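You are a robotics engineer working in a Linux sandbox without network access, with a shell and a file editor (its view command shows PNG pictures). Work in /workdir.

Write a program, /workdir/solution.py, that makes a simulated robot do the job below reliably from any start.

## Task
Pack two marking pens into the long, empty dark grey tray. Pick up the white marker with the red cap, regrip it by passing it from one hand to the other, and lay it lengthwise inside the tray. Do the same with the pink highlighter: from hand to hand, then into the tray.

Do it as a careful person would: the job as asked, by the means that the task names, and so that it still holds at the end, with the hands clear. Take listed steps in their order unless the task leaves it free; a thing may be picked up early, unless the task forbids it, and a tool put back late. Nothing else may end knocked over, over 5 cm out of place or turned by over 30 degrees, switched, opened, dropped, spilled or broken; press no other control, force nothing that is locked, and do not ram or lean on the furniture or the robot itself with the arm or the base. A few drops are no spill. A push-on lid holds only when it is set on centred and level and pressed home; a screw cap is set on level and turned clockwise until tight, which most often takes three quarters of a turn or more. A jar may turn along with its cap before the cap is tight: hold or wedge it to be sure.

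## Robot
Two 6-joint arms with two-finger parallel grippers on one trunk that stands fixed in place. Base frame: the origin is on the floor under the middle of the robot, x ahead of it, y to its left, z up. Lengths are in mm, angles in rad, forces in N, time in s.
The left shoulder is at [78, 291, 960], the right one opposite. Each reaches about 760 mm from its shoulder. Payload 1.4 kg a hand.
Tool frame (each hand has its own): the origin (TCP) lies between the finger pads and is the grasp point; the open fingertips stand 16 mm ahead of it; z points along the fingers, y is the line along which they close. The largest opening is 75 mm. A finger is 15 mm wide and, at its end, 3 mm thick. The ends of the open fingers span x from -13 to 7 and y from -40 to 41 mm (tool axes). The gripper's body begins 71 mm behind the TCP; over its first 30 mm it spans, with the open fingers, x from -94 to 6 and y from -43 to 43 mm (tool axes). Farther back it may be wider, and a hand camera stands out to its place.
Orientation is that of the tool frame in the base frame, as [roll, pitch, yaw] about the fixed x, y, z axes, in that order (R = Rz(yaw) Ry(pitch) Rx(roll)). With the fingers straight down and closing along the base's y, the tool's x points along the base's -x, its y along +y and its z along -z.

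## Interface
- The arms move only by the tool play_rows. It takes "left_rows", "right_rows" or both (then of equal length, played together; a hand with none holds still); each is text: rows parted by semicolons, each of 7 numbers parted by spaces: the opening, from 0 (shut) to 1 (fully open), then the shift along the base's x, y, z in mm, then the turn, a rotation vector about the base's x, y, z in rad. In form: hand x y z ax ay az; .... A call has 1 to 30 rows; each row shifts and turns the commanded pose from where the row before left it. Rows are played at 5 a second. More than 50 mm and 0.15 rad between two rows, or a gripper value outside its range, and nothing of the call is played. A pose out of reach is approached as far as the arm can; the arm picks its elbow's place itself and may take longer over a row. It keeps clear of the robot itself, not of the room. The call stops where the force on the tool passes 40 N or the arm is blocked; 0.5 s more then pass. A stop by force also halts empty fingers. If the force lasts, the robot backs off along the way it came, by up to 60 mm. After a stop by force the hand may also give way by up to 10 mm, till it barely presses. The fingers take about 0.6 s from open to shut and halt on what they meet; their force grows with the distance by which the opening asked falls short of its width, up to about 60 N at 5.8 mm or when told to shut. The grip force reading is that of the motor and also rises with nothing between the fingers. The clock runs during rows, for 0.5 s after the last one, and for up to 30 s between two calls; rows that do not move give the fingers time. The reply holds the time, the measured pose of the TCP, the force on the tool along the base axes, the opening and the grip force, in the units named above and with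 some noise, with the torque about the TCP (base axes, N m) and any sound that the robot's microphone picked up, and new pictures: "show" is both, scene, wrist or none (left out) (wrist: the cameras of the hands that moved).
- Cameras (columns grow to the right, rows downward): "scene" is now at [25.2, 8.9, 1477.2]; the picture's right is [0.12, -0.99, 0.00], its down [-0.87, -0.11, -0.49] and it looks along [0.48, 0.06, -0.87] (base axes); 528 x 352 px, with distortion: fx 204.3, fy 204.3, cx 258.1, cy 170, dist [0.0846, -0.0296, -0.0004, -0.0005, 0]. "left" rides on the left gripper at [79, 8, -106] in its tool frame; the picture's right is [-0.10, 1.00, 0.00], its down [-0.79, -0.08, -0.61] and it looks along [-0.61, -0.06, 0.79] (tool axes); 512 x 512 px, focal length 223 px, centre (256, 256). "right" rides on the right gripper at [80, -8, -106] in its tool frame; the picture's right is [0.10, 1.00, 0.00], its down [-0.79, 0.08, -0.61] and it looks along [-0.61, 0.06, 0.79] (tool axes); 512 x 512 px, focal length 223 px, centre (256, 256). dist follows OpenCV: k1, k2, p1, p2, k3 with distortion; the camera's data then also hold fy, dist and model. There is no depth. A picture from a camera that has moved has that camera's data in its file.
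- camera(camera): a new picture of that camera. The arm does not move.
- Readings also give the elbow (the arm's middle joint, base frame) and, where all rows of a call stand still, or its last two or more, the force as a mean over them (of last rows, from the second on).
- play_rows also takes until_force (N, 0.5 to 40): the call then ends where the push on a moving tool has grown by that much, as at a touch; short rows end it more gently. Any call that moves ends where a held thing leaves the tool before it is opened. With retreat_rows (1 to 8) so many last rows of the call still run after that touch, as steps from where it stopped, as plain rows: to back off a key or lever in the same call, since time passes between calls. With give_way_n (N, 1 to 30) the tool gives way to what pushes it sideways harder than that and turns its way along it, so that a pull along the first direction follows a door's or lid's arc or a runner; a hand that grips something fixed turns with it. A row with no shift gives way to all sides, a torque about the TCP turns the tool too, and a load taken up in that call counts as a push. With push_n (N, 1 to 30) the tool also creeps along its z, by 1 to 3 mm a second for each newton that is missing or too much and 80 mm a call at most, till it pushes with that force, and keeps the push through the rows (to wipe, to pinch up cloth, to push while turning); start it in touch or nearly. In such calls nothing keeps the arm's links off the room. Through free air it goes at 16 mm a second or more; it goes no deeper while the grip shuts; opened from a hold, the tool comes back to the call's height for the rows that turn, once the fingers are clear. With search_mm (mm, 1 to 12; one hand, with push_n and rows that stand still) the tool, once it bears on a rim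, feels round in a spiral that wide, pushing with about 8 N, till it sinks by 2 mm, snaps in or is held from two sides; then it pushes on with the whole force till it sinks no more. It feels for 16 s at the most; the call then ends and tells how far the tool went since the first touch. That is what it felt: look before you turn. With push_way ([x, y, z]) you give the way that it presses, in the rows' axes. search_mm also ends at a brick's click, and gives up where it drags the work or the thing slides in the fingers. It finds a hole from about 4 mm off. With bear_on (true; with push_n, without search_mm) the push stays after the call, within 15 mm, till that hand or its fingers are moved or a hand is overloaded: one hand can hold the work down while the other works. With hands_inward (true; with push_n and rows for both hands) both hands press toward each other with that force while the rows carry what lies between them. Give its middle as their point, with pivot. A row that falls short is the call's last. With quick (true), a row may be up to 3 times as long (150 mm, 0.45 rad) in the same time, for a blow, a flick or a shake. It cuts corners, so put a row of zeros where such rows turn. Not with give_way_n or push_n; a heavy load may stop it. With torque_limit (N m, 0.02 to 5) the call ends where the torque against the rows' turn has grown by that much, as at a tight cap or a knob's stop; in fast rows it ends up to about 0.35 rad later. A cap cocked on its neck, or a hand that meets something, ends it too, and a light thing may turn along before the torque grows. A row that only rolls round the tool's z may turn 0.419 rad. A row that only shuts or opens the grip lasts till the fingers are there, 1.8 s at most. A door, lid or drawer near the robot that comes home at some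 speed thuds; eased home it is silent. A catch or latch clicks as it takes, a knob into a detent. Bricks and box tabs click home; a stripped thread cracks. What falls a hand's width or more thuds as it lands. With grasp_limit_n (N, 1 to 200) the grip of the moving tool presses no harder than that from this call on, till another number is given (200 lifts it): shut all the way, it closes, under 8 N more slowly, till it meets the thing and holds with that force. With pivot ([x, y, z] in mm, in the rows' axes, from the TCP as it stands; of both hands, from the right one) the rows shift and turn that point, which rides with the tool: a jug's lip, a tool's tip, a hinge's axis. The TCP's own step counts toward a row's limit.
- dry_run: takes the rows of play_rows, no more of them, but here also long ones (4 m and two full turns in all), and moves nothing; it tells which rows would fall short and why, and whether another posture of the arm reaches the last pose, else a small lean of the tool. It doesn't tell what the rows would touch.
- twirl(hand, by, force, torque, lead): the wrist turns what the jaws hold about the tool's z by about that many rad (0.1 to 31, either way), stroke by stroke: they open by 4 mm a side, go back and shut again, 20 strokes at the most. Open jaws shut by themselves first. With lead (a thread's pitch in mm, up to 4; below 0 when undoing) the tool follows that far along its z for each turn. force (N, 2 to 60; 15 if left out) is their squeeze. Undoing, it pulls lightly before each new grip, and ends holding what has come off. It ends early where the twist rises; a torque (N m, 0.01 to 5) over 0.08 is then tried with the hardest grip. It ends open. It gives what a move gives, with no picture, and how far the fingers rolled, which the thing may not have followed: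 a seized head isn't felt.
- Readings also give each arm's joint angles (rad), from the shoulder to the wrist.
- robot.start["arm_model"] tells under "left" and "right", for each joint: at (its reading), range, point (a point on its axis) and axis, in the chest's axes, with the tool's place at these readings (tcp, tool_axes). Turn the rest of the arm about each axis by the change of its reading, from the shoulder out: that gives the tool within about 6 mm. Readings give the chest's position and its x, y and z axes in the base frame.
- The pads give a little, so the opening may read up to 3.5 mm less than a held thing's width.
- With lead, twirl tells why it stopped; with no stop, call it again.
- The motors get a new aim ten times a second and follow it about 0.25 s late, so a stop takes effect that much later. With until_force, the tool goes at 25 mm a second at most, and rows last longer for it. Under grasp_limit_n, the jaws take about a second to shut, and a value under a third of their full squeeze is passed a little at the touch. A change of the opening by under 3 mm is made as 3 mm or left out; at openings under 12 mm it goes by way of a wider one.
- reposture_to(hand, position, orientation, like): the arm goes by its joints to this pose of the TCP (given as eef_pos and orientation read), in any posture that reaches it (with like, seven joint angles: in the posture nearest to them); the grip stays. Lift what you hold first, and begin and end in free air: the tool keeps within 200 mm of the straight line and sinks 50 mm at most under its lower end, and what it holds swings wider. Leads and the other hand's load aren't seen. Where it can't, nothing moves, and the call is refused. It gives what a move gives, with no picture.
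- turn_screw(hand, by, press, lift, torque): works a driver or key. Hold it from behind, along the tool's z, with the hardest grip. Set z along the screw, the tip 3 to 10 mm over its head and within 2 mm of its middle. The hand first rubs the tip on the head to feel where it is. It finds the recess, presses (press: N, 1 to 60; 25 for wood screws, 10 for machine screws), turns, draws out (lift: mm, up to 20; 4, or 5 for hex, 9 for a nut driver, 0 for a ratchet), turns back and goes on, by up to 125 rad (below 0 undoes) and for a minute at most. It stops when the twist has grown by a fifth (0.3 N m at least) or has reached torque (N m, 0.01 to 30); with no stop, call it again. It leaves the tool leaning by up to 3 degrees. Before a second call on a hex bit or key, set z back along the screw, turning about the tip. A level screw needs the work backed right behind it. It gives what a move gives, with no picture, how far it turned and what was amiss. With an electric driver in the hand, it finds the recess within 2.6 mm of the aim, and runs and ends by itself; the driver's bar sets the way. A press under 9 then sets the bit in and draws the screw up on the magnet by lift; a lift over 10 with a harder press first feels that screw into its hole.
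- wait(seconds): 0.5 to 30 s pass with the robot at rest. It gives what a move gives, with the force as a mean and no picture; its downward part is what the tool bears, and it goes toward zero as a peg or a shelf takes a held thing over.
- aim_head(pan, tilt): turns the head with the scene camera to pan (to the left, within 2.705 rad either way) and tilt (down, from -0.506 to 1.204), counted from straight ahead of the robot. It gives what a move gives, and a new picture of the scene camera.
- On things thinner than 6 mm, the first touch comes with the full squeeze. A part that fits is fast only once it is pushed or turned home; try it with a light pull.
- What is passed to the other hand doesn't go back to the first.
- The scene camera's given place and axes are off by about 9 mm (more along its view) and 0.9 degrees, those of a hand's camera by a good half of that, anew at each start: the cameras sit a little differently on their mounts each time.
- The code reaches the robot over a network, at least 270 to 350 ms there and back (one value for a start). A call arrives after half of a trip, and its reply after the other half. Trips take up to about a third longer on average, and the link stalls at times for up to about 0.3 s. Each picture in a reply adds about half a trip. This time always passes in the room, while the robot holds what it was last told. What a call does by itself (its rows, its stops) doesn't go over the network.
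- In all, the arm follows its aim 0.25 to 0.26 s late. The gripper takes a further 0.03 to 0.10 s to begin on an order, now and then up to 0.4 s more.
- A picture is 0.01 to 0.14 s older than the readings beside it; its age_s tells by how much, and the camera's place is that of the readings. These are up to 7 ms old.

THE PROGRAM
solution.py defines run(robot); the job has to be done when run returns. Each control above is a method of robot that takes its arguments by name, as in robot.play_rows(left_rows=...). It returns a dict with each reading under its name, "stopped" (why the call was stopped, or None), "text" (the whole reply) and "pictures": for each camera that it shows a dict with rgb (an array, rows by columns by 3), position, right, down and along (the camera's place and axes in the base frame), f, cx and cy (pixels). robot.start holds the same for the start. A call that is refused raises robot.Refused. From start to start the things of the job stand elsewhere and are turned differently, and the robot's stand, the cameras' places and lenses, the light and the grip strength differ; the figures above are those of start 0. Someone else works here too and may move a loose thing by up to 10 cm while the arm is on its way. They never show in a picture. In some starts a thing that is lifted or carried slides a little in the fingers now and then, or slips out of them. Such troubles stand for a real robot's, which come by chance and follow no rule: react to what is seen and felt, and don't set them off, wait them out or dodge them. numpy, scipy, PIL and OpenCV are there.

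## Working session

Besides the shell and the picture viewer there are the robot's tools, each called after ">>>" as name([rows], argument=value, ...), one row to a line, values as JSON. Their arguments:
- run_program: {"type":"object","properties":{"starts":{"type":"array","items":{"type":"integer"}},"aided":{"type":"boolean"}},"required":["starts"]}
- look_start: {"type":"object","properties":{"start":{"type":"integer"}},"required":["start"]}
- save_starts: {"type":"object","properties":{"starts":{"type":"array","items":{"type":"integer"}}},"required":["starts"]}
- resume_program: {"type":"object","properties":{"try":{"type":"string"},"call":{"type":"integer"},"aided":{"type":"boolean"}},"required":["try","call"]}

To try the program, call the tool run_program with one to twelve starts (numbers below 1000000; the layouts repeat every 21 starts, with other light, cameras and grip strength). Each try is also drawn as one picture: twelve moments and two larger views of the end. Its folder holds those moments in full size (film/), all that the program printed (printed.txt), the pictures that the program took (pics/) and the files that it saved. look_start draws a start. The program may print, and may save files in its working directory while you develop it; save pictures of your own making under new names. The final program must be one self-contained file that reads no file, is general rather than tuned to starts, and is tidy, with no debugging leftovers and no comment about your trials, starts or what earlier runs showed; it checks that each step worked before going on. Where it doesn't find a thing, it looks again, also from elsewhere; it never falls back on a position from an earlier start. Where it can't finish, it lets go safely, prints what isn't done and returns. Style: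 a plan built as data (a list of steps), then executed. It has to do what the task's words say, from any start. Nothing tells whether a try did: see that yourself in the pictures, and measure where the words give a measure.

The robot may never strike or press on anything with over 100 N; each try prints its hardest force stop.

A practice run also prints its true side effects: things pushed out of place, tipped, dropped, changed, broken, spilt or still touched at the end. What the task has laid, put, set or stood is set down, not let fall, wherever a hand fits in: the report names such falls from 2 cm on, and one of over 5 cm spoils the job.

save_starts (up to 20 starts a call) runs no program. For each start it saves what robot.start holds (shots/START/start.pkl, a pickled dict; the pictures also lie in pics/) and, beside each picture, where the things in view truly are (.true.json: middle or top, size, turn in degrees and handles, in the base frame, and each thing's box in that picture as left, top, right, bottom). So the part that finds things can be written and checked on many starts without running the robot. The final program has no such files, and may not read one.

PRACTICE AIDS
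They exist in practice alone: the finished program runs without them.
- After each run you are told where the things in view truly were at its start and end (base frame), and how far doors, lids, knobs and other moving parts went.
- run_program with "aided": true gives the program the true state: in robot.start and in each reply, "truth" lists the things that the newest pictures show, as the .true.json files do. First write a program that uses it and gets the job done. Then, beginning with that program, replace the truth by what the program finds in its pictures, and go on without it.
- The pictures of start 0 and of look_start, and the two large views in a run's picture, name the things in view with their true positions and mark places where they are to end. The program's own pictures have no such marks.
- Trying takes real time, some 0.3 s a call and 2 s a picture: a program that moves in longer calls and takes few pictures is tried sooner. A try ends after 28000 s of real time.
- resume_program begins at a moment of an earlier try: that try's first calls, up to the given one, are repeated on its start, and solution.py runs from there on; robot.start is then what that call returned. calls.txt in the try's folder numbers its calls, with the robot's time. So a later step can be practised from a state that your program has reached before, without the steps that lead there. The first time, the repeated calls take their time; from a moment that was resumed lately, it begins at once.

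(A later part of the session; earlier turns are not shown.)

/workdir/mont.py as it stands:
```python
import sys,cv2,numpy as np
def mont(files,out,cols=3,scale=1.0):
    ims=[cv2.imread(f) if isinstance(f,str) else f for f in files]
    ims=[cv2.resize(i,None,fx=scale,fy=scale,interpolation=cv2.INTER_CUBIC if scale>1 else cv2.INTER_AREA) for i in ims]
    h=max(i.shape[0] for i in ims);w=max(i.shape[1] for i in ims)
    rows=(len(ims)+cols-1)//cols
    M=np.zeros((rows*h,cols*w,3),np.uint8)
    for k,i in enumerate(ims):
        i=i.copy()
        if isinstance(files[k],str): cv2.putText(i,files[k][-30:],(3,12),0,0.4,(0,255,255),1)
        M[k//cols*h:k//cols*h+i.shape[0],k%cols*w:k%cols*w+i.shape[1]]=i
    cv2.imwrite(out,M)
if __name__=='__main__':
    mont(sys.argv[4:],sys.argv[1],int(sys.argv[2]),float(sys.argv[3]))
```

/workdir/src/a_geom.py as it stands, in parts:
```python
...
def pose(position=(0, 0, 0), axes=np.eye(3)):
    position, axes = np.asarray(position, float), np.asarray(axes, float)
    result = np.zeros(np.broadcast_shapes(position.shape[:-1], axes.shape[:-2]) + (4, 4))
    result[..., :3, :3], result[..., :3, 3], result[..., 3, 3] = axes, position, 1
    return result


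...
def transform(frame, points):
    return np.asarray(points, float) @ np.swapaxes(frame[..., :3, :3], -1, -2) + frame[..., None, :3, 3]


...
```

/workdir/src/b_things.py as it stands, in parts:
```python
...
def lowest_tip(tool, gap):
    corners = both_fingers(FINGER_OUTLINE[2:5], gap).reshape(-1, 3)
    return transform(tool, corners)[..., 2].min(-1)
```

>>> run_program(starts=[1,3,4,5,6,7,8,9,10,12,15,17], aided=true)

```text
start 1: the program ran to its end; ended at 98 s after 42 calls; force stops 0; side effects: none; picture: runs/006_start1/film.png
truly, at the start (base frame, mm): marker pen middle [504.0, -264.0, 759.0], turned 61.0 degrees; craft stick tray middle [486.0, -15.0, 759.0], turned 4.0 degrees; highlighter middle [455.0, 134.0, 758.0], turned -117.0 degrees
truly, at the end (base frame, mm): marker pen middle [498.0, -7.0, 763.0], turned 1.0 degrees; craft stick tray middle [488.0, -26.0, 759.0], turned 7.0 degrees; highlighter middle [464.0, 109.0, 758.0], turned 121.0 degrees; adapter cord middle [655.0, 484.0, 752.0]; sponge middle [725.0, -445.0, 766.0]; AA battery middle [710.0, -280.0, 761.0], turned 0.0 degrees; AA battery middle [710.0, -260.0, 761.0], turned 0.0 degrees; 9 volt adapter middle [722.0, 295.0, 776.0], turned -90.0 degrees; kitchen scale tare button middle [674.0, -662.0, 769.0], slid to -0.0 (shut 0.0, open 2.0); pliers middle [757.0, -353.0, 758.0], turned 9.0 degrees; AA battery middle [710.0, -240.0, 761.0], turned 0.0 degrees; battery tray middle [710.0, -230.0, 760.0], turned -90.0 degrees; AA battery middle [710.0, -220.0, 761.0], turned 0.0 degrees; barrel plug middle [682.0, 690.0, 758.0], turned -178.0 degrees; rechargeable AA battery middle [710.0, -200.0, 761.0], turned 0.0 degrees; hot glue stick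 middle [768.0, 561.0, 763.0], turned -16.0 degrees
truly, parts that move: top drawer unit drawer slides from 0 (shut) to 455 (open) mm: 0 at the start, 0 to 0 on the way, 0 at the end; test button slides from 0 (shut) to 2 (open) mm: -0 at the start, -0 to -0 on the way, -0 at the end; kitchen scale tare button slides from 0 (shut) to 2 (open) mm: -0 at the start, -0 to -0 on the way, -0 at the end

start 3: the program ran to its end; ended at 102 s after 42 calls; force stops 0; side effects: none; picture: runs/006_start3/film.png
truly, at the start (base frame, mm): marker pen middle [450.0, -366.0, 759.0], turned 97.0 degrees; craft stick tray middle [450.0, -142.0, 759.0], turned 16.0 degrees; highlighter middle [541.0, 163.0, 758.0], turned -72.0 degrees; AA battery middle [660.0, -280.0, 761.0], turned 0.0 degrees; AA battery middle [660.0, -260.0, 761.0], turned 0.0 degrees; AA battery middle [660.0, -240.0, 761.0], turned 0.0 degrees; AA battery middle [660.0, -220.0, 761.0], turned 0.0 degrees; battery tray middle [660.0, -230.0, 760.0], turned -90.0 degrees; rechargeable AA battery middle [660.0, -200.0, 761.0], turned 0.0 degrees; rechargeable AA battery middle [660.0, -180.0, 761.0], turned 0.0 degrees; sponge middle [675.0, -445.0, 766.0]; pliers middle [707.0, -353.0, 758.0], turned 9.0 degrees; test button middle [666.0, -85.0, 771.0], slid to -0.0 (shut 0.0, open 2.0); battery tester middle [675.0, -85.0, 767.0], turned -90.0 degrees
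truly, at the end (base frame, mm): marker pen middle [446.0, -106.0, 763.0], turned -166.0 degrees; craft stick tray middle [454.0, -140.0, 759.0], turned 15.0 degrees; highlighter middle [450.0, -169.0, 762.0], turned 12.0 degrees; adapter cord middle [605.0, 484.0, 752.0]; sponge middle [675.0, -445.0, 766.0]; AA battery middle [660.0, -280.0, 761.0], turned 0.0 degrees; 9 volt adapter middle [672.0, 295.0, 776.0], turned -90.0 degrees; pliers middle [707.0, -353.0, 758.0], turned 9.0 degrees; AA battery middle [660.0, -260.0, 761.0], turned 0.0 degrees; AA battery middle [660.0, -240.0, 761.0], turned 0.0 degrees; battery tray middle [660.0, -230.0, 760.0], turned -90.0 degrees; AA battery middle [660.0, -220.0, 761.0], turned 0.0 degrees; barrel plug middle [632.0, 690.0, 758.0], turned -178.0 degrees; hot glue stick middle [718.0, 561.0, 763.0], turned -16.0 degrees; rechargeable AA battery middle [660.0, -200.0, 761.0], turned 0.0 degrees; hot glue stick middle [721.0, 573.0, 763.0], turned -16.0 degrees
truly, parts that move: test button slides from 0 (shut) to 2 (open) mm: -0 at the start, -0 to -0 on the way, -0 at the end; top drawer unit drawer slides from 0 (shut) to 455 (open) mm: 0 at the start, 0 to 0 on the way, 0 at the end; kitchen scale tare button slides from 0 (shut) to 2 (open) mm: -0 at the start, -0 to -0 on the way, -0 at the end

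start 4: the program ran to its end; ended at 102 s after 42 calls; force stops 0; side effects: none; picture: runs/006_start4/film.png
truly, at the start (base frame, mm): marker pen middle [444.0, -241.0, 759.0], turned -6.0 degrees; craft stick tray middle [501.0, 36.0, 759.0], turned -88.0 degrees; highlighter middle [464.0, 226.0, 758.0], turned 11.0 degrees
truly, at the end (base frame, mm): marker pen middle [516.0, 49.0, 763.0], turned -87.0 degrees; craft stick tray middle [502.0, 34.0, 759.0], turned -90.0 degrees; highlighter middle [485.0, 33.0, 762.0], turned 90.0 degrees; adapter cord middle [655.0, 584.0, 752.0]; 9 volt adapter middle [722.0, 395.0, 776.0], turned -90.0 degrees; sponge middle [725.0, -345.0, 766.0]; kitchen scale middle [765.0, -515.0, 759.0], turned -95.0 degrees; pliers middle [757.0, -253.0, 758.0], turned 9.0 degrees; AA battery middle [710.0, -180.0, 761.0], turned 0.0 degrees
truly, parts that move: test button slides from 0 (shut) to 2 (open) mm: -0 at the start, -0 to -0 on the way, -0 at the end; top drawer unit drawer slides from 0 (shut) to 455 (open) mm: 0 at the start, 0 to 0 on the way, 0 at the end; tester needle turns from 0 (shut) to 84 (open) degrees: 0 at the start, 0 to 0 on the way, 0 at the end

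start 5: the program ran to its end; ended at 104 s after 42 calls; force stops 0; side effects: none; picture: runs/006_start5/film.png
truly, at the start (base frame, mm): marker pen middle [598.0, -241.0, 759.0], turned -87.0 degrees; craft stick tray middle [474.0, -13.0, 759.0], turned 11.0 degrees; highlighter middle [585.0, 195.0, 758.0], turned -5.0 degrees
truly, at the end (base frame, mm): marker pen middle [475.0, 9.0, 764.0], turned -171.0 degrees; craft stick tray middle [474.0, -9.0, 759.0], turned 10.0 degrees; highlighter middle [476.0, -37.0, 762.0], turned 9.0 degrees; adapter cord middle [655.0, 534.0, 752.0]; sponge middle [725.0, -395.0, 766.0]; 9 volt adapter middle [722.0, 345.0, 776.0], turned -90.0 degrees; AA battery middle [710.0, -230.0, 761.0], turned 0.0 degrees; pliers middle [757.0, -302.0, 758.0], turned 9.0 degrees; AA battery middle [710.0, -210.0, 761.0], turned 0.0 degrees; kitchen scale middle [765.0, -565.0, 759.0], turned -95.0 degrees; AA battery middle [710.0, -190.0, 761.0], turned 0.0 degrees; battery tray middle [710.0, -180.0, 760.0], turned -90.0 degrees
truly, parts that move: test button slides from 0 (shut) to 2 (open) mm: -0 at the start, -0 to -0 on the way, -0 at the end; top drawer unit drawer slides from 0 (shut) to 455 (open) mm: 0 at the start, 0 to 0 on the way, 0 at the end; kitchen scale tare button slides from 0 (shut) to 2 (open) mm: -0 at the start, -0 to -0 on the way, -0 at the end

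start 6: the program ran to its end; ended at 112 s after 46 calls; force stops 0; side effects: none; picture: runs/006_start6/film.png
truly, at the start (base frame, mm): marker pen middle [487.0, -346.0, 759.0], turned 148.0 degrees; craft stick tray middle [483.0, -34.0, 759.0], turned -72.0 degrees; highlighter middle [466.0, 213.0, 758.0], turned -40.0 degrees; rechargeable AA battery middle [660.0, -180.0, 761.0], turned 0.0 degrees; rechargeable AA battery middle [660.0, -200.0, 761.0], turned 0.0 degrees; test button middle [666.0, -85.0, 771.0], slid to -0.0 (shut 0.0, open 2.0); AA battery middle [660.0, -220.0, 761.0], turned 0.0 degrees; AA battery middle [660.0, -240.0, 761.0], turned 0.0 degrees; battery tray middle [660.0, -230.0, 760.0], turned -90.0 degrees; AA battery middle [660.0, -260.0, 761.0], turned 0.0 degrees; battery tester middle [675.0, -85.0, 767.0], turned -90.0 degrees; AA battery middle [660.0, -280.0, 761.0], turned 0.0 degrees; 9 volt adapter middle [672.0, 295.0, 776.0], turned -90.0 degrees; target box middle [733.0, 130.0, 851.0], turned -90.0 degrees
truly, at the end (base frame, mm): marker pen middle [503.0, -9.0, 771.0], turned 109.0 degrees; craft stick tray middle [486.0, -36.0, 759.0], turned -73.0 degrees; highlighter middle [463.0, -43.0, 762.0], turned 108.0 degrees; adapter cord middle [605.0, 484.0, 752.0]; sponge middle [675.0, -445.0, 766.0]; AA battery middle [660.0, -280.0, 761.0], turned 0.0 degrees; 9 volt adapter middle [672.0, 295.0, 776.0], turned -90.0 degrees; pliers middle [707.0, -353.0, 758.0], turned 9.0 degrees; AA battery middle [660.0, -260.0, 761.0], turned 0.0 degrees; AA battery middle [660.0, -240.0, 761.0], turned 0.0 degrees; battery tray middle [660.0, -230.0, 760.0], turned -90.0 degrees; AA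 battery middle [660.0, -220.0, 761.0], turned 0.0 degrees; jumper wire middle [653.0, 658.0, 755.0]; barrel plug middle [632.0, 690.0, 758.0], turned -178.0 degrees; hot glue stick middle [718.0, 561.0, 763.0], turned -16.0 degrees; rechargeable AA battery middle [660.0, -200.0, 761.0], turned 0.0 degrees
truly, parts that move: test button slides from 0 (shut) to 2 (open) mm: -0 at the start, -0 to -0 on the way, -0 at the end; top drawer unit drawer slides from 0 (shut) to 455 (open) mm: 0 at the start, 0 to 0 on the way, 0 at the end; kitchen scale tare button slides from 0 (shut) to 2 (open) mm: -0 at the start, -0 to -0 on the way, -0 at the end

start 7: the program ran to its end; ended at 108 s after 42 calls; force stops 0; side effects: none; picture: runs/006_start7/film.png
truly, at the start (base frame, mm): marker pen middle [527.0, -291.0, 759.0], turned -79.0 degrees; craft stick tray middle [491.0, -31.0, 759.0], turned -87.0 degrees; highlighter middle [615.0, 116.0, 758.0], turned -100.0 degrees
truly, at the end (base frame, mm): marker pen middle [504.0, -46.0, 762.0], turned 93.0 degrees; craft stick tray middle [494.0, -38.0, 759.0], turned -87.0 degrees; highlighter middle [469.0, -69.0, 769.0], turned 92.0 degrees; adapter cord middle [705.0, 484.0, 752.0]; sponge middle [775.0, -445.0, 766.0]; AA battery middle [760.0, -280.0, 761.0], turned 0.0 degrees; 9 volt adapter middle [772.0, 295.0, 776.0], turned -90.0 degrees
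truly, parts that move: test button slides from 0 (shut) to 2 (open) mm: -0 at the start, -0 to -0 on the way, -0 at the end; top drawer unit drawer slides from 0 (shut) to 455 (open) mm: 0 at the start, 0 to 0 on the way, 0 at the end; kitchen scale tare button slides from 0 (shut) to 2 (open) mm: -0 at the start, -0 to -0 on the way, -0 at the end

start 8: the program ran to its end; ended at 103 s after 42 calls; force stops 0; side effects: none; picture: runs/006_start8/film.png
truly, at the start (base frame, mm): marker pen middle [519.0, -321.0, 759.0], turned -60.0 degrees; craft stick tray middle [478.0, -4.0, 759.0], turned -115.0 degrees; highlighter middle [477.0, 162.0, 758.0], turned 11.0 degrees; battery tester middle [675.0, -35.0, 767.0], turned -90.0 degrees; kitchen scale tare button middle [624.0, -612.0, 769.0], slid to -0.0 (shut 0.0, open 2.0); target box middle [733.0, 180.0, 851.0], turned -90.0 degrees
truly, at the end (base frame, mm): marker pen middle [496.0, -20.0, 762.0], turned 67.0 degrees; craft stick tray middle [474.0, 2.0, 759.0], turned -116.0 degrees; highlighter middle [455.0, 22.0, 762.0], turned 61.0 degrees; adapter cord middle [605.0, 534.0, 752.0]; sponge middle [675.0, -395.0, 766.0]; 9 volt adapter middle [672.0, 345.0, 776.0], turned -90.0 degrees; pliers middle [707.0, -303.0, 758.0], turned 9.0 degrees; AA battery middle [660.0, -230.0, 761.0], turned 0.0 degrees; kitchen scale middle [715.0, -565.0, 759.0], turned -95.0 degrees; AA battery middle [660.0, -210.0, 761.0], turned 0.0 degrees; AA battery middle [660.0, -190.0, 761.0], turned 0.0 degrees; hot glue stick middle [718.0, 611.0, 763.0], turned -16.0 degrees; battery tray middle [660.0, -180.0, 760.0], turned -90.0 degrees; jumper wire middle [653.0, 708.0, 755.0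]; AA battery middle [660.0, -170.0, 761.0], turned 0.0 degrees; hot glue stick middle [721.0, 623.0, 763.0], turned -16.0 degrees
truly, parts that move: kitchen scale tare button slides from 0 (shut) to 2 (open) mm: -0 at the start, -0 to -0 on the way, -0 at the end; test button slides from 0 (shut) to 2 (open) mm: -0 at the start, -0 to -0 on the way, -0 at the end; top drawer unit drawer slides from 0 (shut) to 455 (open) mm: 0 at the start, 0 to 0 on the way, 0 at the end

start 9: the program ran to its end; ended at 79 s after 32 calls; force stops 0; side effects: highlighter is still touched; picture: runs/006_start9/film.png
truly, at the start (base frame, mm): marker pen middle [525.0, -185.0, 759.0], turned -64.0 degrees; craft stick tray middle [545.0, 28.0, 759.0], turned 159.0 degrees
truly, at the end (base frame, mm): marker pen middle [558.0, -3.0, 764.0], turned 157.0 degrees; craft stick tray middle [557.0, 20.0, 759.0], turned 160.0 degrees; highlighter middle [462.0, 135.0, 837.0], turned 179.0 degrees; battery tester middle [725.0, 15.0, 767.0], turned -90.0 degrees; rechargeable AA battery middle [710.0, -80.0, 761.0], turned 0.0 degrees; target box middle [783.0, 230.0, 851.0], turned -90.0 degrees; rechargeable AA battery middle [710.0, -100.0, 761.0], turned 0.0 degrees; AA battery middle [710.0, -120.0, 761.0], turned 0.0 degrees; battery tray middle [710.0, -130.0, 760.0], turned -90.0 degrees; AA battery middle [710.0, -140.0, 761.0], turned 0.0 degrees; AA battery middle [710.0, -160.0, 761.0], turned 0.0 degrees; 9 volt adapter middle [722.0, 395.0, 776.0], turned -90.0 degrees; AA battery middle [710.0, -180.0, 761.0], turned 0.0 degrees; battery charger middle [870.0, 15.0, 766.0], turned -90.0 degrees; dead battery tub middle [810.0,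 -130.0, 770.0], turned -90.0 degrees
truly, parts that move: test button slides from 0 (shut) to 2 (open) mm: -0 at the start, -0 to -0 on the way, -0 at the end; top drawer unit drawer slides from 0 (shut) to 455 (open) mm: 0 at the start, 0 to 0 on the way, 0 at the end

start 10: the program ran to its end; ended at 101 s after 42 calls; force stops 0; side effects: none; picture: runs/006_start10/film.png
truly, at the start (base frame, mm): marker pen middle [428.0, -199.0, 759.0], turned -108.0 degrees; craft stick tray middle [527.0, -11.0, 759.0], turned 69.0 degrees; highlighter middle [511.0, 326.0, 758.0], turned 141.0 degrees
truly, at the end (base frame, mm): marker pen middle [505.0, -3.0, 764.0], turned -110.0 degrees; craft stick tray middle [526.0, -12.0, 759.0], turned 69.0 degrees; highlighter middle [545.0, -29.0, 762.0], turned -111.0 degrees; adapter cord middle [655.0, 584.0, 752.0]; 9 volt adapter middle [722.0, 395.0, 776.0], turned -90.0 degrees; sponge middle [725.0, -345.0, 766.0]; kitchen scale middle [765.0, -515.0, 759.0], turned -95.0 degrees; pliers middle [757.0, -253.0, 758.0], turned 9.0 degrees; AA battery middle [710.0, -180.0, 761.0], turned 0.0 degrees
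truly, parts that move: test button slides from 0 (shut) to 2 (open) mm: -0 at the start, -0 to -0 on the way, -0 at the end; top drawer unit drawer slides from 0 (shut) to 455 (open) mm: 0 at the start, 0 to 0 on the way, 0 at the end

start 12: the program ran to its end; ended at 32 s after 12 calls; force stops 0; side effects: none; picture: runs/006_start12/film.png
truly, at the start (base frame, mm): marker pen middle [452.0, -258.0, 759.0], turned -43.0 degrees; craft stick tray middle [540.0, -57.0, 759.0], turned 84.0 degrees; highlighter middle [566.0, 155.0, 758.0], turned -169.0 degrees; rechargeable AA battery middle [710.0, -180.0, 761.0], turned 0.0 degrees; rechargeable AA battery middle [710.0, -200.0, 761.0], turned 0.0 degrees; AA battery middle [710.0, -220.0, 761.0], turned 0.0 degrees; AA battery middle [710.0, -240.0, 761.0], turned 0.0 degrees; battery tray middle [710.0, -230.0, 760.0], turned -90.0 degrees; AA battery middle [710.0, -260.0, 761.0], turned 0.0 degrees; AA battery middle [710.0, -280.0, 761.0], turned 0.0 degrees; test button middle [716.0, -85.0, 771.0], slid to -0.0 (shut 0.0, open 2.0); battery tester middle [725.0, -85.0, 767.0], turned -90.0 degrees
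truly, at the end (base frame, mm): marker pen middle [450.0, -259.0, 759.0], turned -43.0 degrees; craft stick tray middle [540.0, -57.0, 759.0], turned 84.0 degrees; highlighter middle [566.0, 155.0, 758.0], turned -169.0 degrees; rechargeable AA battery middle [710.0, -180.0, 761.0], turned 0.0 degrees; rechargeable AA battery middle [710.0, -200.0, 761.0], turned 0.0 degrees; AA battery middle [710.0, -220.0, 761.0], turned 0.0 degrees; battery tray middle [710.0, -230.0, 760.0], turned -90.0 degrees; AA battery middle [710.0, -240.0, 761.0], turned 0.0 degrees; AA battery middle [710.0, -260.0, 761.0], turned 0.0 degrees; AA battery middle [710.0, -280.0, 761.0], turned 0.0 degrees; battery tester middle [725.0, -85.0, 767.0], turned -90.0 degrees; pliers middle [757.0, -353.0, 758.0], turned 9.0 degrees; dead battery tub middle [810.0, -230.0, 770.0], turned -90.0 degrees; sponge middle [725.0, -445.0, 766.0]; battery charger middle [870.0, -85.0, 766.0], turned -90.0 degrees; target box middle [783.0, 130.0, 851.0], turned -90.0 degrees
truly, parts that move: test button slides from 0 (shut) to 2 (open) mm: -0 at the start, -0 to -0 on the way, -0 at the end; top drawer unit drawer slides from 0 (shut) to 455 (open) mm: 0 at the start, 0 to 0 on the way, 0 at the end

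start 15: the program ran to its end; ended at 101 s after 42 calls; force stops 0; side effects: none; picture: runs/006_start15/film.png
truly, at the start (base frame, mm): marker pen middle [565.0, -249.0, 759.0], turned -113.0 degrees; craft stick tray middle [581.0, -50.0, 759.0], turned 172.0 degrees; highlighter middle [495.0, 76.0, 758.0], turned -42.0 degrees
truly, at the end (base frame, mm): marker pen middle [576.0, -70.0, 764.0], turned 172.0 degrees; craft stick tray middle [590.0, -52.0, 759.0], turned 171.0 degrees; highlighter middle [606.0, -30.0, 762.0], turned -5.0 degrees; adapter cord middle [705.0, 534.0, 752.0]; sponge middle [775.0, -395.0, 766.0]; 9 volt adapter middle [772.0, 345.0, 776.0], turned -90.0 degrees
truly, parts that move: top drawer unit drawer slides from 0 (shut) to 455 (open) mm: 0 at the start, 0 to 0 on the way, 0 at the end; test button slides from 0 (shut) to 2 (open) mm: -0 at the start, -0 to -0 on the way, -0 at the end; kitchen scale tare button slides from 0 (shut) to 2 (open) mm: -0 at the start, -0 to -0 on the way, -0 at the end

start 17: the program ran to its end; ended at 106 s after 42 calls; force stops 0; side effects: none; picture: runs/006_start17/film.png
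truly, at the start (base frame, mm): marker pen middle [440.0, -194.0, 759.0], turned 60.0 degrees; craft stick tray middle [503.0, -5.0, 759.0], turned -99.0 degrees; highlighter middle [585.0, 193.0, 758.0], turned -84.0 degrees; AA battery middle [660.0, -190.0, 761.0], turned 0.0 degrees; AA battery middle [660.0, -170.0, 761.0], turned 0.0 degrees; AA battery middle [660.0, -210.0, 761.0], turned 0.0 degrees; rechargeable AA battery middle [660.0, -150.0, 761.0], turned 0.0 degrees; AA battery middle [660.0, -230.0, 761.0], turned 0.0 degrees; battery tray middle [660.0, -180.0, 760.0], turned -90.0 degrees; rechargeable AA battery middle [660.0, -130.0, 761.0], turned 0.0 degrees; battery tester middle [675.0, -35.0, 767.0], turned -90.0 degrees; pliers middle [707.0, -303.0, 758.0], turned 9.0 degrees; sponge middle [675.0, -395.0, 766.0]
truly, at the end (base frame, mm): marker pen middle [534.0, -22.0, 762.0], turned -100.0 degrees; craft stick tray middle [507.0, -11.0, 759.0], turned -97.0 degrees; highlighter middle [481.0, -30.0, 762.0], turned -100.0 degrees; adapter cord middle [605.0, 534.0, 752.0]; sponge middle [675.0, -395.0, 766.0]; 9 volt adapter middle [672.0, 345.0, 776.0], turned -90.0 degrees; pliers middle [707.0, -303.0, 758.0], turned 9.0 degrees; AA battery middle [660.0, -230.0, 761.0], turned 0.0 degrees; AA battery middle [660.0, -210.0, 761.0], turned 0.0 degrees; kitchen scale middle [715.0, -565.0, 759.0], turned -95.0 degrees; AA battery middle [660.0, -190.0, 761.0], turned 0.0 degrees; hot glue stick middle [718.0, 611.0, 763.0], turned -16.0 degrees; battery tray middle [660.0, -180.0, 760.0], turned -90.0 degrees; jumper wire middle [653.0, 708.0, 755.0]; AA battery middle [660.0, -170.0, 761.0], turned 0.0 degrees; hot glue stick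 middle [721.0, 623.0, 763.0], turned -16.0 degrees
truly, parts that move: test button slides from 0 (shut) to 2 (open) mm: -0 at the start, -0 to -0 on the way, -0 at the end; kitchen scale tare button slides from 0 (shut) to 2 (open) mm: -0 at the start, -0 to -0 on the way, -0 at the end
```

```bash
cd /workdir; for s in 1; do sed -n '42,80p' runs/006_start$s/printed.txt | cut -c1-230; done; echo; cat runs/006_start12/printed.txt | cut -c1-160 | head -14; echo; grep -A3 -E "^(25|2[6-9]|3[0-2]) " runs/006_start9/printed.txt | cut -c1-150; echo; grep -h -E "stopped|left the|slip" runs/006*/printed.txt | cut -c1-400
```

```text
   aim [484.5   6.9 761. ]
21 repark l 51.2 [367.1 440.6 904.2] err [-2.9  0.6 -0.8] [-0.3  0.5  0.3] tip 888.3 F [3.2, 1.0, 0.9] gap 74.8 0.0 None
      truth marker pen [499.0, 2.0, 762.0] 1.0 145 [748.0, 776.0]
{1: np.float64(0.12184696791468332), -1: np.float64(5.007417855406813e-32)}
Grip(end=-1, roll=np.float64(0.0), pitch=np.float64(-0.08726646259971638), cost=np.float64(3.774822690998982e-32))
23 pick100 l 55.8 [465.9 150.6 863.5] err [ 1.6 -1.6 -1.9] [-0.2 -0.1 -0.2] tip 847.5 F [-5.5, 2.3, 0.2] gap 74.8 0.1 None
24 pick35 l 57.6 [467.2 156.3 798.7] err [ 0.4 -0.9 -2. ] [ 0.1 -0.3  0.4] tip 782.7 F [0.8, -0.7, 1.3] gap 43.8 0.1 None
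25 touch l 59.9 [468.4 160.9 766. ] err [0.2 0.9 8.2] [-0.2  0.  -0. ] tip 750.1 F [-3.6, 0.7, 6.3] gap 43.8 0.5 None
26 unload l 61.3 [468.4 161.1 766.4] err [ 0.   0.2 -0.3] [0. 0. 0.] tip 750.5 F [-2.9, 0.5, 2.4] gap 43.8 0.1 None
27 close l 63.1 [460.1 164.3 765.9] err [0. 0. 0.] [0. 0. 0.] tip 749.8 F [0.5, -0.1, 3.1] gap 14.8 56.3 None
      truth highlighter [447.0, 138.0, 758.0] -118.0 18 [748.0, 769.0]
28 lift l 65.0 [465.8 158.2 834.8] err [-0.8  1.3 -0.9] [ 0.3  0.4 -0.1] tip 818.8 F [-0.6, -0.1, -2.3] gap 14.8 55.9 None
      truth highlighter [453.0, 133.0, 827.0] -118.0 17 [815.0, 838.0]
Grip(end=1, roll=np.float64(0.0), pitch=np.float64(-0.26179938779914935), cost=np.float64(1.232595164407831e-32))
29 ho70 l 70.5 [486.1  98.  834.2] err [-3.   0.1 -4.5] [ 0.5  0.8 -0. ] tip 818.9 F [-1.9, -0.7, 0.8] gap 14.8 56.3 None
29 ho70 r 70.5 [410.2  26.1 868.2] err [-0.1 -0.2 -1.2] [-0.1  0.  -0. ] tip 832.8 F [-2.5, -2.5, 1.4] gap 59.7 0.0 None
      truth highlighter [454.0, 86.0, 827.0] 178.0 42 [814.0, 839.0]
30 ho30 l 72.2 [494.2  97.8 840.3] err [ 5.1 -0.1  1.6] [-0.2 -1.2  0. ] tip 824.9 F [0.5, 0.1, 0.7] gap 14.8 55.8 None
30 ho30 r 72.2 [421.2  59.9 850.4] err [ 0.5 -0.5 -0.9] [-0.2 -0.   0.2] tip 822.0 F [-3.6, -1.8, 2.1] gap 43.8 0.1 None
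      truth highlighter [462.0, 86.0, 832.0] 178.0 42 [817.0, 846.0]
31 ho0 l 74.0 [497.5 103.2 838.6] err [0. 0. 0.] [0. 0. 0.] tip 823.0 F [-0.4, 1.1, -0.5] gap 14.8 56.0 None
31 ho0 r 74.0 [432.5  85.7 841.8] err [ 4.1 -0.3  4.1] [ 1.  -0.3  0.1] tip 813.4 F [-3.1, -2.8, 3.5] gap 43.8 0.1 None
      truth highlighter [467.0, 94.0, 830.0] 179.0 42 [814.0, 845.0]
32 hoclose l 75.9 [497.7 102.6 836.3] err [0. 0. 0.] [0. 0. 0.] tip 820.6 F [-1.2, 0.2, -0.1] gap 14.8 56.2 None
32 hoclose r 75.9 [433.8  91.  850.5] err [0. 0. 0.] [0. 0. 0.] tip 835.3 F [-2.6, -2.1, 2.2] gap 14.8 56.2 None
      truth highlighter [467.0, 93.0, 827.0] 179.0 41 [811.0, 843.0]
33 hoopen l 77.4 [497.  101.9 838.3] err [0. 0. 0.] [0. 0. 0.] tip 813.6 F [-0.1, 0.4, -0.2] gap 35.7 0.0 stopped in row 1 (right hand): the held thing left the tool; the commanded pose is now the measured one
34 hoback r 79.1 [435.2  88.7 847.3] err [0. 0. 0.] [0. 0. 0.] tip 838.6 F [-0.2, -0.8, 1.3] gap 0.0 43.6 None
34 hoback l 79.1 [482.4 159.  871.7] err [-0.6 -0.5  0.3] [ 0.1  0.2 -0.1] tip 847.2 F [-0.5, 0.2, -1.7] gap 35.7 0.0 None
      truth highlighter [464.0, 109.0, 758.0] 121.0 162 [747.0, 770.0]
35 put100 l 83.3 [368.1 440.2 904. ] err [-1.9  0.2 -1. ] [-0.5  0.6  0.2] tip 888.1 F [2.4, -0.5, 0.4] gap 35.7 0.1 None
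35 put100 r 83.3 [434.2 -45.  874.8] err [1.  1.9 8.8] [1.2 0.4 2.1] tip 858.3 F [-1.3, -1.3, -2.6] gap 0.0 43.7 None
      truth highlighter [464.0, 109.0, 758.0] 121.0 162 [747.0, 770.0]
36 put40 r 85.5 [452.1 -50.6 814.7] err [ 3.5 -5.3  6.6] [ 0.1 -0.3  0.1] tip 798.2 F [-0.7, -0.3, 2.2] gap 0.0 43.4 None
      truth highlighter [464.0, 109.0, 758.0] 121.0 162 [747.0, 770.0]
37 puttouch r 87.9 [461.5 -39.6 774.9] err [ 2.6  4.6 11.4] [ 1.2 -0.4  1.7] tip 758.3 F [-1.5, -1.5, 2.0] gap 0.0 43.2 None
      truth highlighter [464.0, 109.0, 758.0] 121.0 162 [747.0, 770.0]
38 unload r 89.3 [462.5 -40.9 776. ] err [ 1.  -1.3  0.4] [-0.  -0.  -0.1] tip 759.4 F [-2.3, -1.5, -1.1] gap 0.0 43.7 None
39 release r 90.9 [462.6 -40.7 776.3] err [0. 0. 0.] [0. 0. 0.] tip 759.5 F [0.3, 0.6, -0.6] gap 27.0 0.0 None

1 park l 3.8 [370.2 440.  902.9] err [ 0.2  0.  -2.1] [ 0.6 -0.1 -0.1] tip 886.8 F [-2.8, -1.2, 2.4] gap 75.1 0.1 None
1 park r 3.8 [ 369.1 -440.9  903. ] err [-0.9 -0.9 -2. ] [-0.5  0.1 -0.1] tip 887.0 F [0.1, 0.6, 0.6] gap 75.1 0.2 None
{1: np.float64(0.9901521883278831), -1: np.float64(0.15254896684664201)}
Grip(end=-1, roll=np.float64(0.0), pitch=np.float64(-0.08726646259971638), cost=np.float64(3.774822690998982e-32))
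3 pick100 r 9.3 [ 468.7 -273.3  865.1] err [ 1.8 -1.4 -0.8] [ 0.2 -0.1  0.1] tip 849.1 F [-4.9, -0.1, -1.1] gap 75.1 0.1 None
4 pick35 r 11.2 [ 472.1 -276.   800.1] err [ 1.  -0.2 -1.1] [-0.2 -0.3 -0.2] tip 784.2 F [-0.6, 0.2, 2.0] gap 44.0 0.2 None
5 touch r 13.5 [ 472.9 -278.1  764.7] err [-0.4 -0.2  6.4] [ 0.2 -0.   0.1] tip 748.7 F [-4.1, 0.5, 5.5] gap 44.0 0.1 None
6 unload r 14.9 [ 472.8 -278.   765.1] err [-0.1  0.1 -0.3] [ 0.  0. -0.] tip 749.1 F [-3.2, 0.0, 2.3] gap 44.0 0.0 None
7 close r 17.1 [ 472.8 -278.1  765. ] err [0. 0. 0.] [0. 0. 0.] tip 749.1 F [-1.2, -0.6, 1.8] gap 19.2 52.9 None
      truth marker pen [452.0, -258.0, 759.0] -45.0 0 [750.0, 768.0]
8 lift r 19.2 [ 469.9 -276.7  834.7] err [-0.9 -1.2 -1.5] [-0.1  0.4 -0.2] tip 818.8 F [0.2, -0.8, 0.2] gap 0.0 41.2 stopped in row 5 (right hand): the held thi
      truth marker pen [450.0, -259.0, 759.0] -43.0 0 [750.0, 768.0]
Grip(end=1, roll=np.float64(-0.08726646259971647), pitch=np.float64(-0.34906585039886584), cost=np.float64(0.15254896684664201))
9 ho70 r 25.5 [ 492.4 -172.3  837.9] err [ 3.3  1.2 -0.5] [-0.5 -0.7 -0.1] tip 828.9 F [-0.1, 0.2, 0.5] gap 0.0 40.4 None

25 touch l 62.1 [553.8 217.8 766.3] err [-1.7 -0.1  7.8] [ 0.1  0.3 -0.1] tip 749.8 F [-4.7, 0.2, 6.0] gap 43.5 0.0 None
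26 unload l 63.4 [553.7 217.4 766.9] err [-0.1 -0.4 -0.1] [0. 0. 0.] tip 750.4 F [5.2, -0.8, 2.7] gap 43.5 0.0 None
27 close l 65.2 [554.  217.7 766.8] err [0. 0. 0.] [0. 0. 0.] tip 750.3 F [4.2, -1.0, 3.0] gap 15.9 52.6 None
      truth highlighter [587.0, 219.0, 759.0] 179.0 1 [750.0, 767.0]
28 lift l 67.0 [545.3 216.5 834.7] err [ 0.2 -1.  -0.4] [-0.1  0.3  0. ] tip 818.2 F [5.7, -0.7, 0.6] gap 15.6 52.6 None
      truth highlighter [579.0, 220.0, 826.0] 179.0 1 [817.0, 834.0]
Grip(end=-1, roll=np.float64(-0.2617993877991494), pitch=np.float64(-0.5235987755982988), cost=np.float64(2.117216614889742))
29 ho70 l 73.1 [429.5 137.  840. ] err [ 1.1 -0.5  1. ] [ 0.4 -0.4  0.1] tip 823.9 F [3.2, 0.2, -2.2] gap 15.6 52.8 None
29 ho70 r 73.1 [447.   70.4 865.9] err [-0.5 -1.1 -0.2] [ 0.1 -0.2  0.1] tip 830.5 F [-2.2, -3.5, 1.9] gap 59.7 0.0 None
      truth highlighter [462.0, 130.0, 839.0] 178.0 62 [823.0, 854.0]
30 ho30 l 74.8 [428.5 136.9 840.7] err [ 0.1 -0.6  1.7] [-0.1  0.1  0.2] tip 824.8 F [-1.2, -0.3, 1.0] gap 15.6 53.0 None
30 ho30 r 74.8 [465.9 101.4 848.5] err [-1.6 -0.7 -1.4] [-0.3  0.5 -0.2] tip 820.1 F [-4.3, -2.9, 2.1] gap 43.8 0.0 None
      truth highlighter [461.0, 130.0, 839.0] 179.0 63 [824.0, 854.0]
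31 ho0 l 76.5 [434.2 146.1 836.2] err [0. 0. 0.] [0. 0. 0.] tip 820.0 F [-0.6, 1.7, 1.3] gap 15.6 52.9 None
31 ho0 r 76.5 [481.9 122.3 838.8] err [-0.6 -2.7  1.1] [0.1 0.4 0.4] tip 810.4 F [-6.4, -5.8, 3.1] gap 43.8 0.0 None
      truth highlighter [468.0, 143.0, 835.0] -179.0 61 [820.0, 850.0]
32 hoclose l 78.7 [428.8 140.  839. ] err [0. 0. 0.] [0. 0. 0.] tip 823.1 F [-2.1, 0.5, 0.9] gap 15.6 53.1 None
32 hoclose r 78.7 [482.6 124.4 838.2] err [0. 0. 0.] [0. 0. 0.] tip 829.2 F [-2.7, -3.1, 1.9] gap 0.0 40.7 None
      truth highlighter [462.0, 135.0, 837.0] 179.0 63 [823.0, 852.0]
missed
                                                                                                                                                      

33 hoopen l 77.4 [497.  101.9 838.3] err [0. 0. 0.] [0. 0. 0.] tip 813.6 F [-0.1, 0.4, -0.2] gap 35.7 0.0 stopped in row 1 (right hand): the held thing left the tool; the commanded pose is now the measured one
8 lift r 19.2 [ 469.9 -276.7  834.7] err [-0.9 -1.2 -1.5] [-0.1  0.4 -0.2] tip 818.8 F [0.2, -0.8, 0.2] gap 0.0 41.2 stopped in row 5 (right hand): the held thing left the tool; the commanded pose is now the measured one
```

```bash
cd /workdir; cat > t9.py <<'E'
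exec(open('src/a_geom.py').read());exec(open('src/b_things.py').read())
import pickle,glob
np.set_printoptions(precision=0,suppress=True,linewidth=220)
def tool(r,h): return pose(r[h+'_eef_pos'],Rotation.from_euler('xyz',r[h+'_orientation']).as_matrix())
for f in sorted(glob.glob('runs/00[56]*/log.pkl')):
    L=pickle.load(open(f,'rb'));name='marker pen';g,t='right','left';o=''
    for e in L:
        r=e['reply'];tr=[k for k in r.get('truth',[]) if k['name']==name]
        if e['tag']=='touch': o+=' tip %.1f'%lowest_tip(tool(r,g),r[g+'_finger_gap'])
        if e['tag']=='puttouch': o+=' tip %.1f'%lowest_tip(tool(r,t),r[t+'_finger_gap'])
        for tag,h in [('lift',g),('ho30',g),('hoback',t),('put40',t)]:
            if e['tag']==tag and tr: o+=f" {tag} {transform(np.linalg.inv(tool(r,h)),[tr[0]['centre']])[0]} g{r[h+'_finger_gap']}"
        if e['tag']=='check': print(f[5:16],o);o='';name='highlighter';g,t=t,g
    if o: print(f[5:16],o)
E
python3 t9.py
```

```text
005_start0/  tip 746.3 lift [-29.   2.  20.] g15.5 ho30 [-24.   6.  16.] g15.5 hoback [ 21.  -6. -13.] g16.8 put40 [ 14.  -6. -18.] g16.8 tip 749.3
005_start0/  tip 745.5 lift [-30.  -2.  19.] g14.5 ho30 [-26.  -5.  26.] g14.5 hoback [ 20.   8. -12.] g15.5 put40 [ 20.   5. -10.] g15.5 tip 750.4
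005_start2/  tip 748.8 lift [28.  2.  4.] g15.7 ho30 [30. -0. 13.] g15.7 hoback [-28.   9.   9.] g16.7 put40 [-16.  -1.   8.] g16.7 tip 755.4
005_start2/  tip 748.9 lift [28. -3.  6.] g14.8 ho30 [27.  1.  9.] g14.8 hoback [-31.  -1.  18.] g15.7 put40 [-28.   1.  18.] g15.7 tip 755.0
006_start1/  tip 751.4 lift [28.  1.  9.] g18.6 ho30 [16.  3.  5.] g18.6 hoback [-41.  -3.  15.] g15.1 put40 [-44.  -5.  11.] g15.1 tip 752.8
006_start1/  tip 750.1 lift [29. -0.  5.] g14.8 ho30 [33.  1. 11.] g14.8 hoback [-10. -72.  63.] g0.0 put40 [-13. 157.  62.] g0.0 tip 758.3
006_start10  tip 749.1 lift [-31.   1.  16.] g19.0 ho30 [-28.   3.  13.] g19.0 hoback [31. -6.  2.] g15.7 put40 [29. -1.  1.] g15.7 tip 753.0
006_start10  tip 750.1 lift [27. -3.  4.] g14.6 ho30 [33. -1.  4.] g14.6 hoback [-21.  -4.  11.] g15.7 put40 [-19.  -2.  16.] g15.4 tip 758.5
006_start12  tip 748.7 lift [33. -0. 73.] g0.0 ho30 [  34. -109.  -42.] g0.0
006_start15  tip 750.5 lift [26.  1.  5.] g15.5 ho30 [27.  1.  2.] g15.5 hoback [-28.  10.  22.] g17.2 put40 [-22.   3.  20.] g17.0 tip 758.5
006_start15  tip 751.5 lift [30.  0.  6.] g15.7 ho30 [24.  3. 11.] g15.7 hoback [-36.  -6.  19.] g14.8 put40 [-32.  -2.  25.] g14.8 tip 757.8
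006_start17  tip 749.5 lift [28. -1.  6.] g18.7 ho30 [23. -3. 11.] g18.7 hoback [-37.   1.  22.] g15.6 put40 [-32.  -3.  27.] g15.6 tip 754.7
006_start17  tip 748.3 lift [29. -2.  9.] g14.8 ho30 [34.  0.  7.] g14.8 hoback [-22. -11.  12.] g15.6 put40 [-9. -2.  9.] g15.6 tip 756.4
006_start3/  tip 751.4 lift [28.  3.  7.] g15.6 ho30 [27.  0.  8.] g15.6 hoback [-34.  -5.  15.] g16.8 put40 [-33.  -5.  18.] g16.6 tip 754.6
006_start3/  tip 748.7 lift [-33.  -1.  15.] g14.6 ho30 [-26.  -7.  11.] g14.6 hoback [38. -2.  3.] g16.0 put40 [40. -0. -2.] g15.8 tip 754.4
006_start4/  tip 751.0 lift [30.  1.  6.] g19.2 ho30 [29. -3. 11.] g19.2 hoback [-29.  14.  11.] g15.9 put40 [-16.   0.  14.] g15.6 tip 757.6
006_start4/  tip 749.8 lift [29.  3.  7.] g15.6 ho30 [26. -2.  3.] g15.6 hoback [-31.  -4.  16.] g15.0 put40 [-25.   0.  13.] g15.0 tip 755.3
006_start5/  tip 749.9 lift [27.  3.  7.] g15.7 ho30 [25. -2.  7.] g15.7 hoback [-34.  -2.  13.] g16.4 put40 [-34.  -4.  15.] g16.4 tip 754.5
006_start5/  tip 748.2 lift [-30.  -0.  16.] g14.7 ho30 [-26.  -4.  16.] g14.7 hoback [30. -8. -4.] g15.7 put40 [35. -4. -5.] g15.7 tip 755.9
006_start6/  tip 749.9 lift [26.  2.  6.] g15.6 ho30 [27.  0.  6.] g15.6 hoback [-28.   9.  16.] g16.5 put40 [-13.   3.  15.] g16.5 tip 767.5
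006_start6/  tip 750.9 lift [-30.  -2.  20.] g14.6 ho30 [-35.   6.  18.] g14.6 hoback [25. -2.  7.] g15.7 put40 [27.  1.  6.] g15.7 tip 759.8
006_start7/  tip 751.4 lift [24.  6. 35.] g15.7 ho30 [27.  3. 12.] g15.4 hoback [-32.  -6.  13.] g16.8 put40 [-41.  -2.  19.] g16.8 tip 755.2
006_start7/  tip 747.6 lift [26.  1.  8.] g15.4 ho30 [38. -1. 11.] g15.4 hoback [-19. -12.   6.] g14.7 put40 [-6.  2.  7.] g14.7 tip 762.2
006_start8/  tip 748.1 lift [-30.  -1.  15.] g15.6 ho30 [-23.   4.  13.] g15.6 hoback [38.  4. -3.] g16.1 put40 [38. -1. -5.] g16.1 tip 755.8
006_start8/  tip 750.8 lift [26.  1.  7.] g15.8 ho30 [28.  2. 10.] g15.8 hoback [-32.   8.  13.] g14.6 put40 [-41.   2.  16.] g14.6 tip 753.0
006_start9/  tip 752.1 lift [26.  9.  9.] g15.6 ho30 [15.  4.  1.] g15.6 hoback [-42.   4.  28.] g16.5 put40 [-41.  -0.  32.] g16.5 tip 762.9
006_start9/  tip 749.8 lift [-30.   2.  17.] g15.6 ho30 [-30.  -2.  15.] g15.6
```

```bash
cd /workdir; cat > pick.py <<'E'
import sys,pickle,cv2,numpy as np
from mont import mont
ims=[]
for a in sys.argv[3:]:
    run,ids=a.split(':');L=pickle.load(open(f'runs/{run}/log.pkl','rb'))
    for k in ids.split(','):
        cam={'l':'left','r':'right','s':'scene'}.get(k[-1]);i=int(k[:-1] if cam else k);e=L[i]
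        for c,p in e['reply'].get('pictures',{}).items():
            if cam in(None,c):
                im=p['rgb'][...,::-1].copy();cv2.putText(im,f"{run} {i} {e['tag']} {c}",(5,20),0,0.6,(0,255,255),2);ims.append(im)
mont(ims,'v/a.png',int(sys.argv[1]),float(sys.argv[2]))
E
python3 pick.py 4 0.78 006_start12:5,8 006_start7:5,8,9r 006_start1:30,31l 006_start9:29,30; sed -n 5,18p runs/006_start7/printed.txt | cut -c1-170; grep -B1 -A1 'lift' runs/006_start12/printed.txt;  python3 -c "
import pickle
L=pickle.load(open('runs/006_start12/log.pkl','rb'));print(L[8]['args']);print(L[8]['reply']['text'][-400:])
L=pickle.load(open('runs/006_start1/log.pkl','rb'));print(L[33]['reply']['text'][-400:])"
```

```text
3 pick100 r 11.5 [ 519.8 -273.3  865.4] err [-3.3 -2.4 -0.5] [ 0.1  0.4 -0.4] tip 849.2 F [-5.0, 1.4, 0.4] gap 75.0 0.0 None
4 pick35 r 13.4 [ 522.3 -264.   801.1] err [ 0.3  1.4 -0.1] [-0.1 -0.1  0.4] tip 785.2 F [0.8, -0.7, 1.6] gap 44.0 0.1 None
5 touch r 15.6 [ 520.8 -261.9  767.3] err [-0.6  0.5  9. ] [-0.   0.1 -0. ] tip 751.4 F [-1.8, -1.3, 5.5] gap 43.8 0.0 None
6 unload r 17.0 [ 520.6 -261.9  768.1] err [-0.2  0.   0.1] [-0.1 -0.   0. ] tip 752.2 F [4.4, 0.3, 1.9] gap 43.8 0.0 None
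7 close r 18.7 [ 521.3 -261.2  767.5] err [0. 0. 0.] [0. 0. 0.] tip 751.6 F [2.6, 0.5, 1.5] gap 15.5 57.7 None
      truth marker pen [521.0, -292.0, 759.0] -81.0 3 [749.0, 769.0]
8 lift r 20.6 [ 520.2 -265.9  836.7] err [-1.9 -0.1  0.5] [-0.   0.4  0.2] tip 820.7 F [0.7, 1.0, -1.8] gap 15.7 57.8 None
      truth marker pen [518.0, -288.0, 800.0] -83.0 38 [751.0, 849.0]
Grip(end=1, roll=np.float64(0.0), pitch=np.float64(-0.34906585039886584), cost=np.float64(0.03046174197867083))
9 ho70 r 26.8 [ 490.2 -147.5  835.4] err [ 1.1 -0.  -3. ] [-0.6 -0.4  0. ] tip 819.7 F [0.4, -0.2, 0.4] gap 15.4 57.6 None
9 ho70 l 26.8 [403.1 -76.5 868.4] err [-0.1  1.3 -0.2] [0.2 0.  0.1] tip 832.8 F [-2.4, 2.7, 2.3] gap 60.0 0.0 None
      truth marker pen [465.0, -133.0, 830.0] 177.0 63 [815.0, 846.0]
10 ho30 r 28.5 [ 486.8 -147.3  834.9] err [-2.3  0.2 -3.5] [-0.1  0.9 -0.3] tip 819.4 F [-0.4, -0.6, 0.3] gap 15.4 58.1 None
10 ho30 l 28.5 [ 415.6 -111.   849. ] err [-1.2 -0.  -2. ] [ 0.2 -0.  -0.1] tip 820.4 F [-2.1, 2.4, 1.4] gap 44.0 0.0 None
      truth marker pen [452.0, -258.0, 759.0] -45.0 0 [750.0, 768.0]
8 lift r 19.2 [ 469.9 -276.7  834.7] err [-0.9 -1.2 -1.5] [-0.1  0.4 -0.2] tip 818.8 F [0.2, -0.8, 0.2] gap 0.0 41.2 stopped in row 5 (right hand): the held thing left the tool; the commanded pose is now the measured one
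      truth marker pen [450.0, -259.0, 759.0] -43.0 0 [750.0, 768.0]
{'right_rows': '0.00000 0.73240 0.68990 17.72991 -0.00153 -0.00519 -0.00079;0.00000 1.00966 0.95107 24.44173 -0.00211 -0.00716 -0.00108;0.00000 1.00966 0.95107 24.44173 -0.00211 -0.00716 -0.00108;0.00000 0.73240 0.68990 17.72991 -0.00153 -0.00519 -0.00079;0.00000 0.00000 0.00000 0.00000 0.00000 0.00000 0.00000', 'show': 'wrist'}
2
right_joint angles: [0.009, 0.7, 0.0, 1.449, 0.934, 1.634, 0.761]
right_elbow: [250.1, -297.9, 1162.1]
right joints allow a turn about the tool's z of: [1.222, -2.967]
chest position: [0.1, 0.1, 959.9]
chest axes: [[1.0, 0.0, 0.0], [0.0, 1.0, 0.0], [0.0, 0.0, 1.0]]
head pan, tilt: [0.0, 0.948]
stopped in row 5 (right hand): the held thing left the tool; the commanded pose is now the measured one
t_joint angles: [0.562, 0.782, 0.0, 1.855, -0.522, 0.939, 1.063]
right_elbow: [234.2, -189.9, 1147.2]
left joints allow a turn about the tool's z of: [2.443, -1.571]
chest position: [-0.0, 0.0, 960.0]
chest axes: [[1.0, 0.0, 0.0], [0.0, 1.0, 0.0], [0.0, 0.0, 1.0]]
head pan, tilt: [-0.002, 0.949]
stopped in row 1 (right hand): the held thing left the tool; the commanded pose is now the measured one
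```

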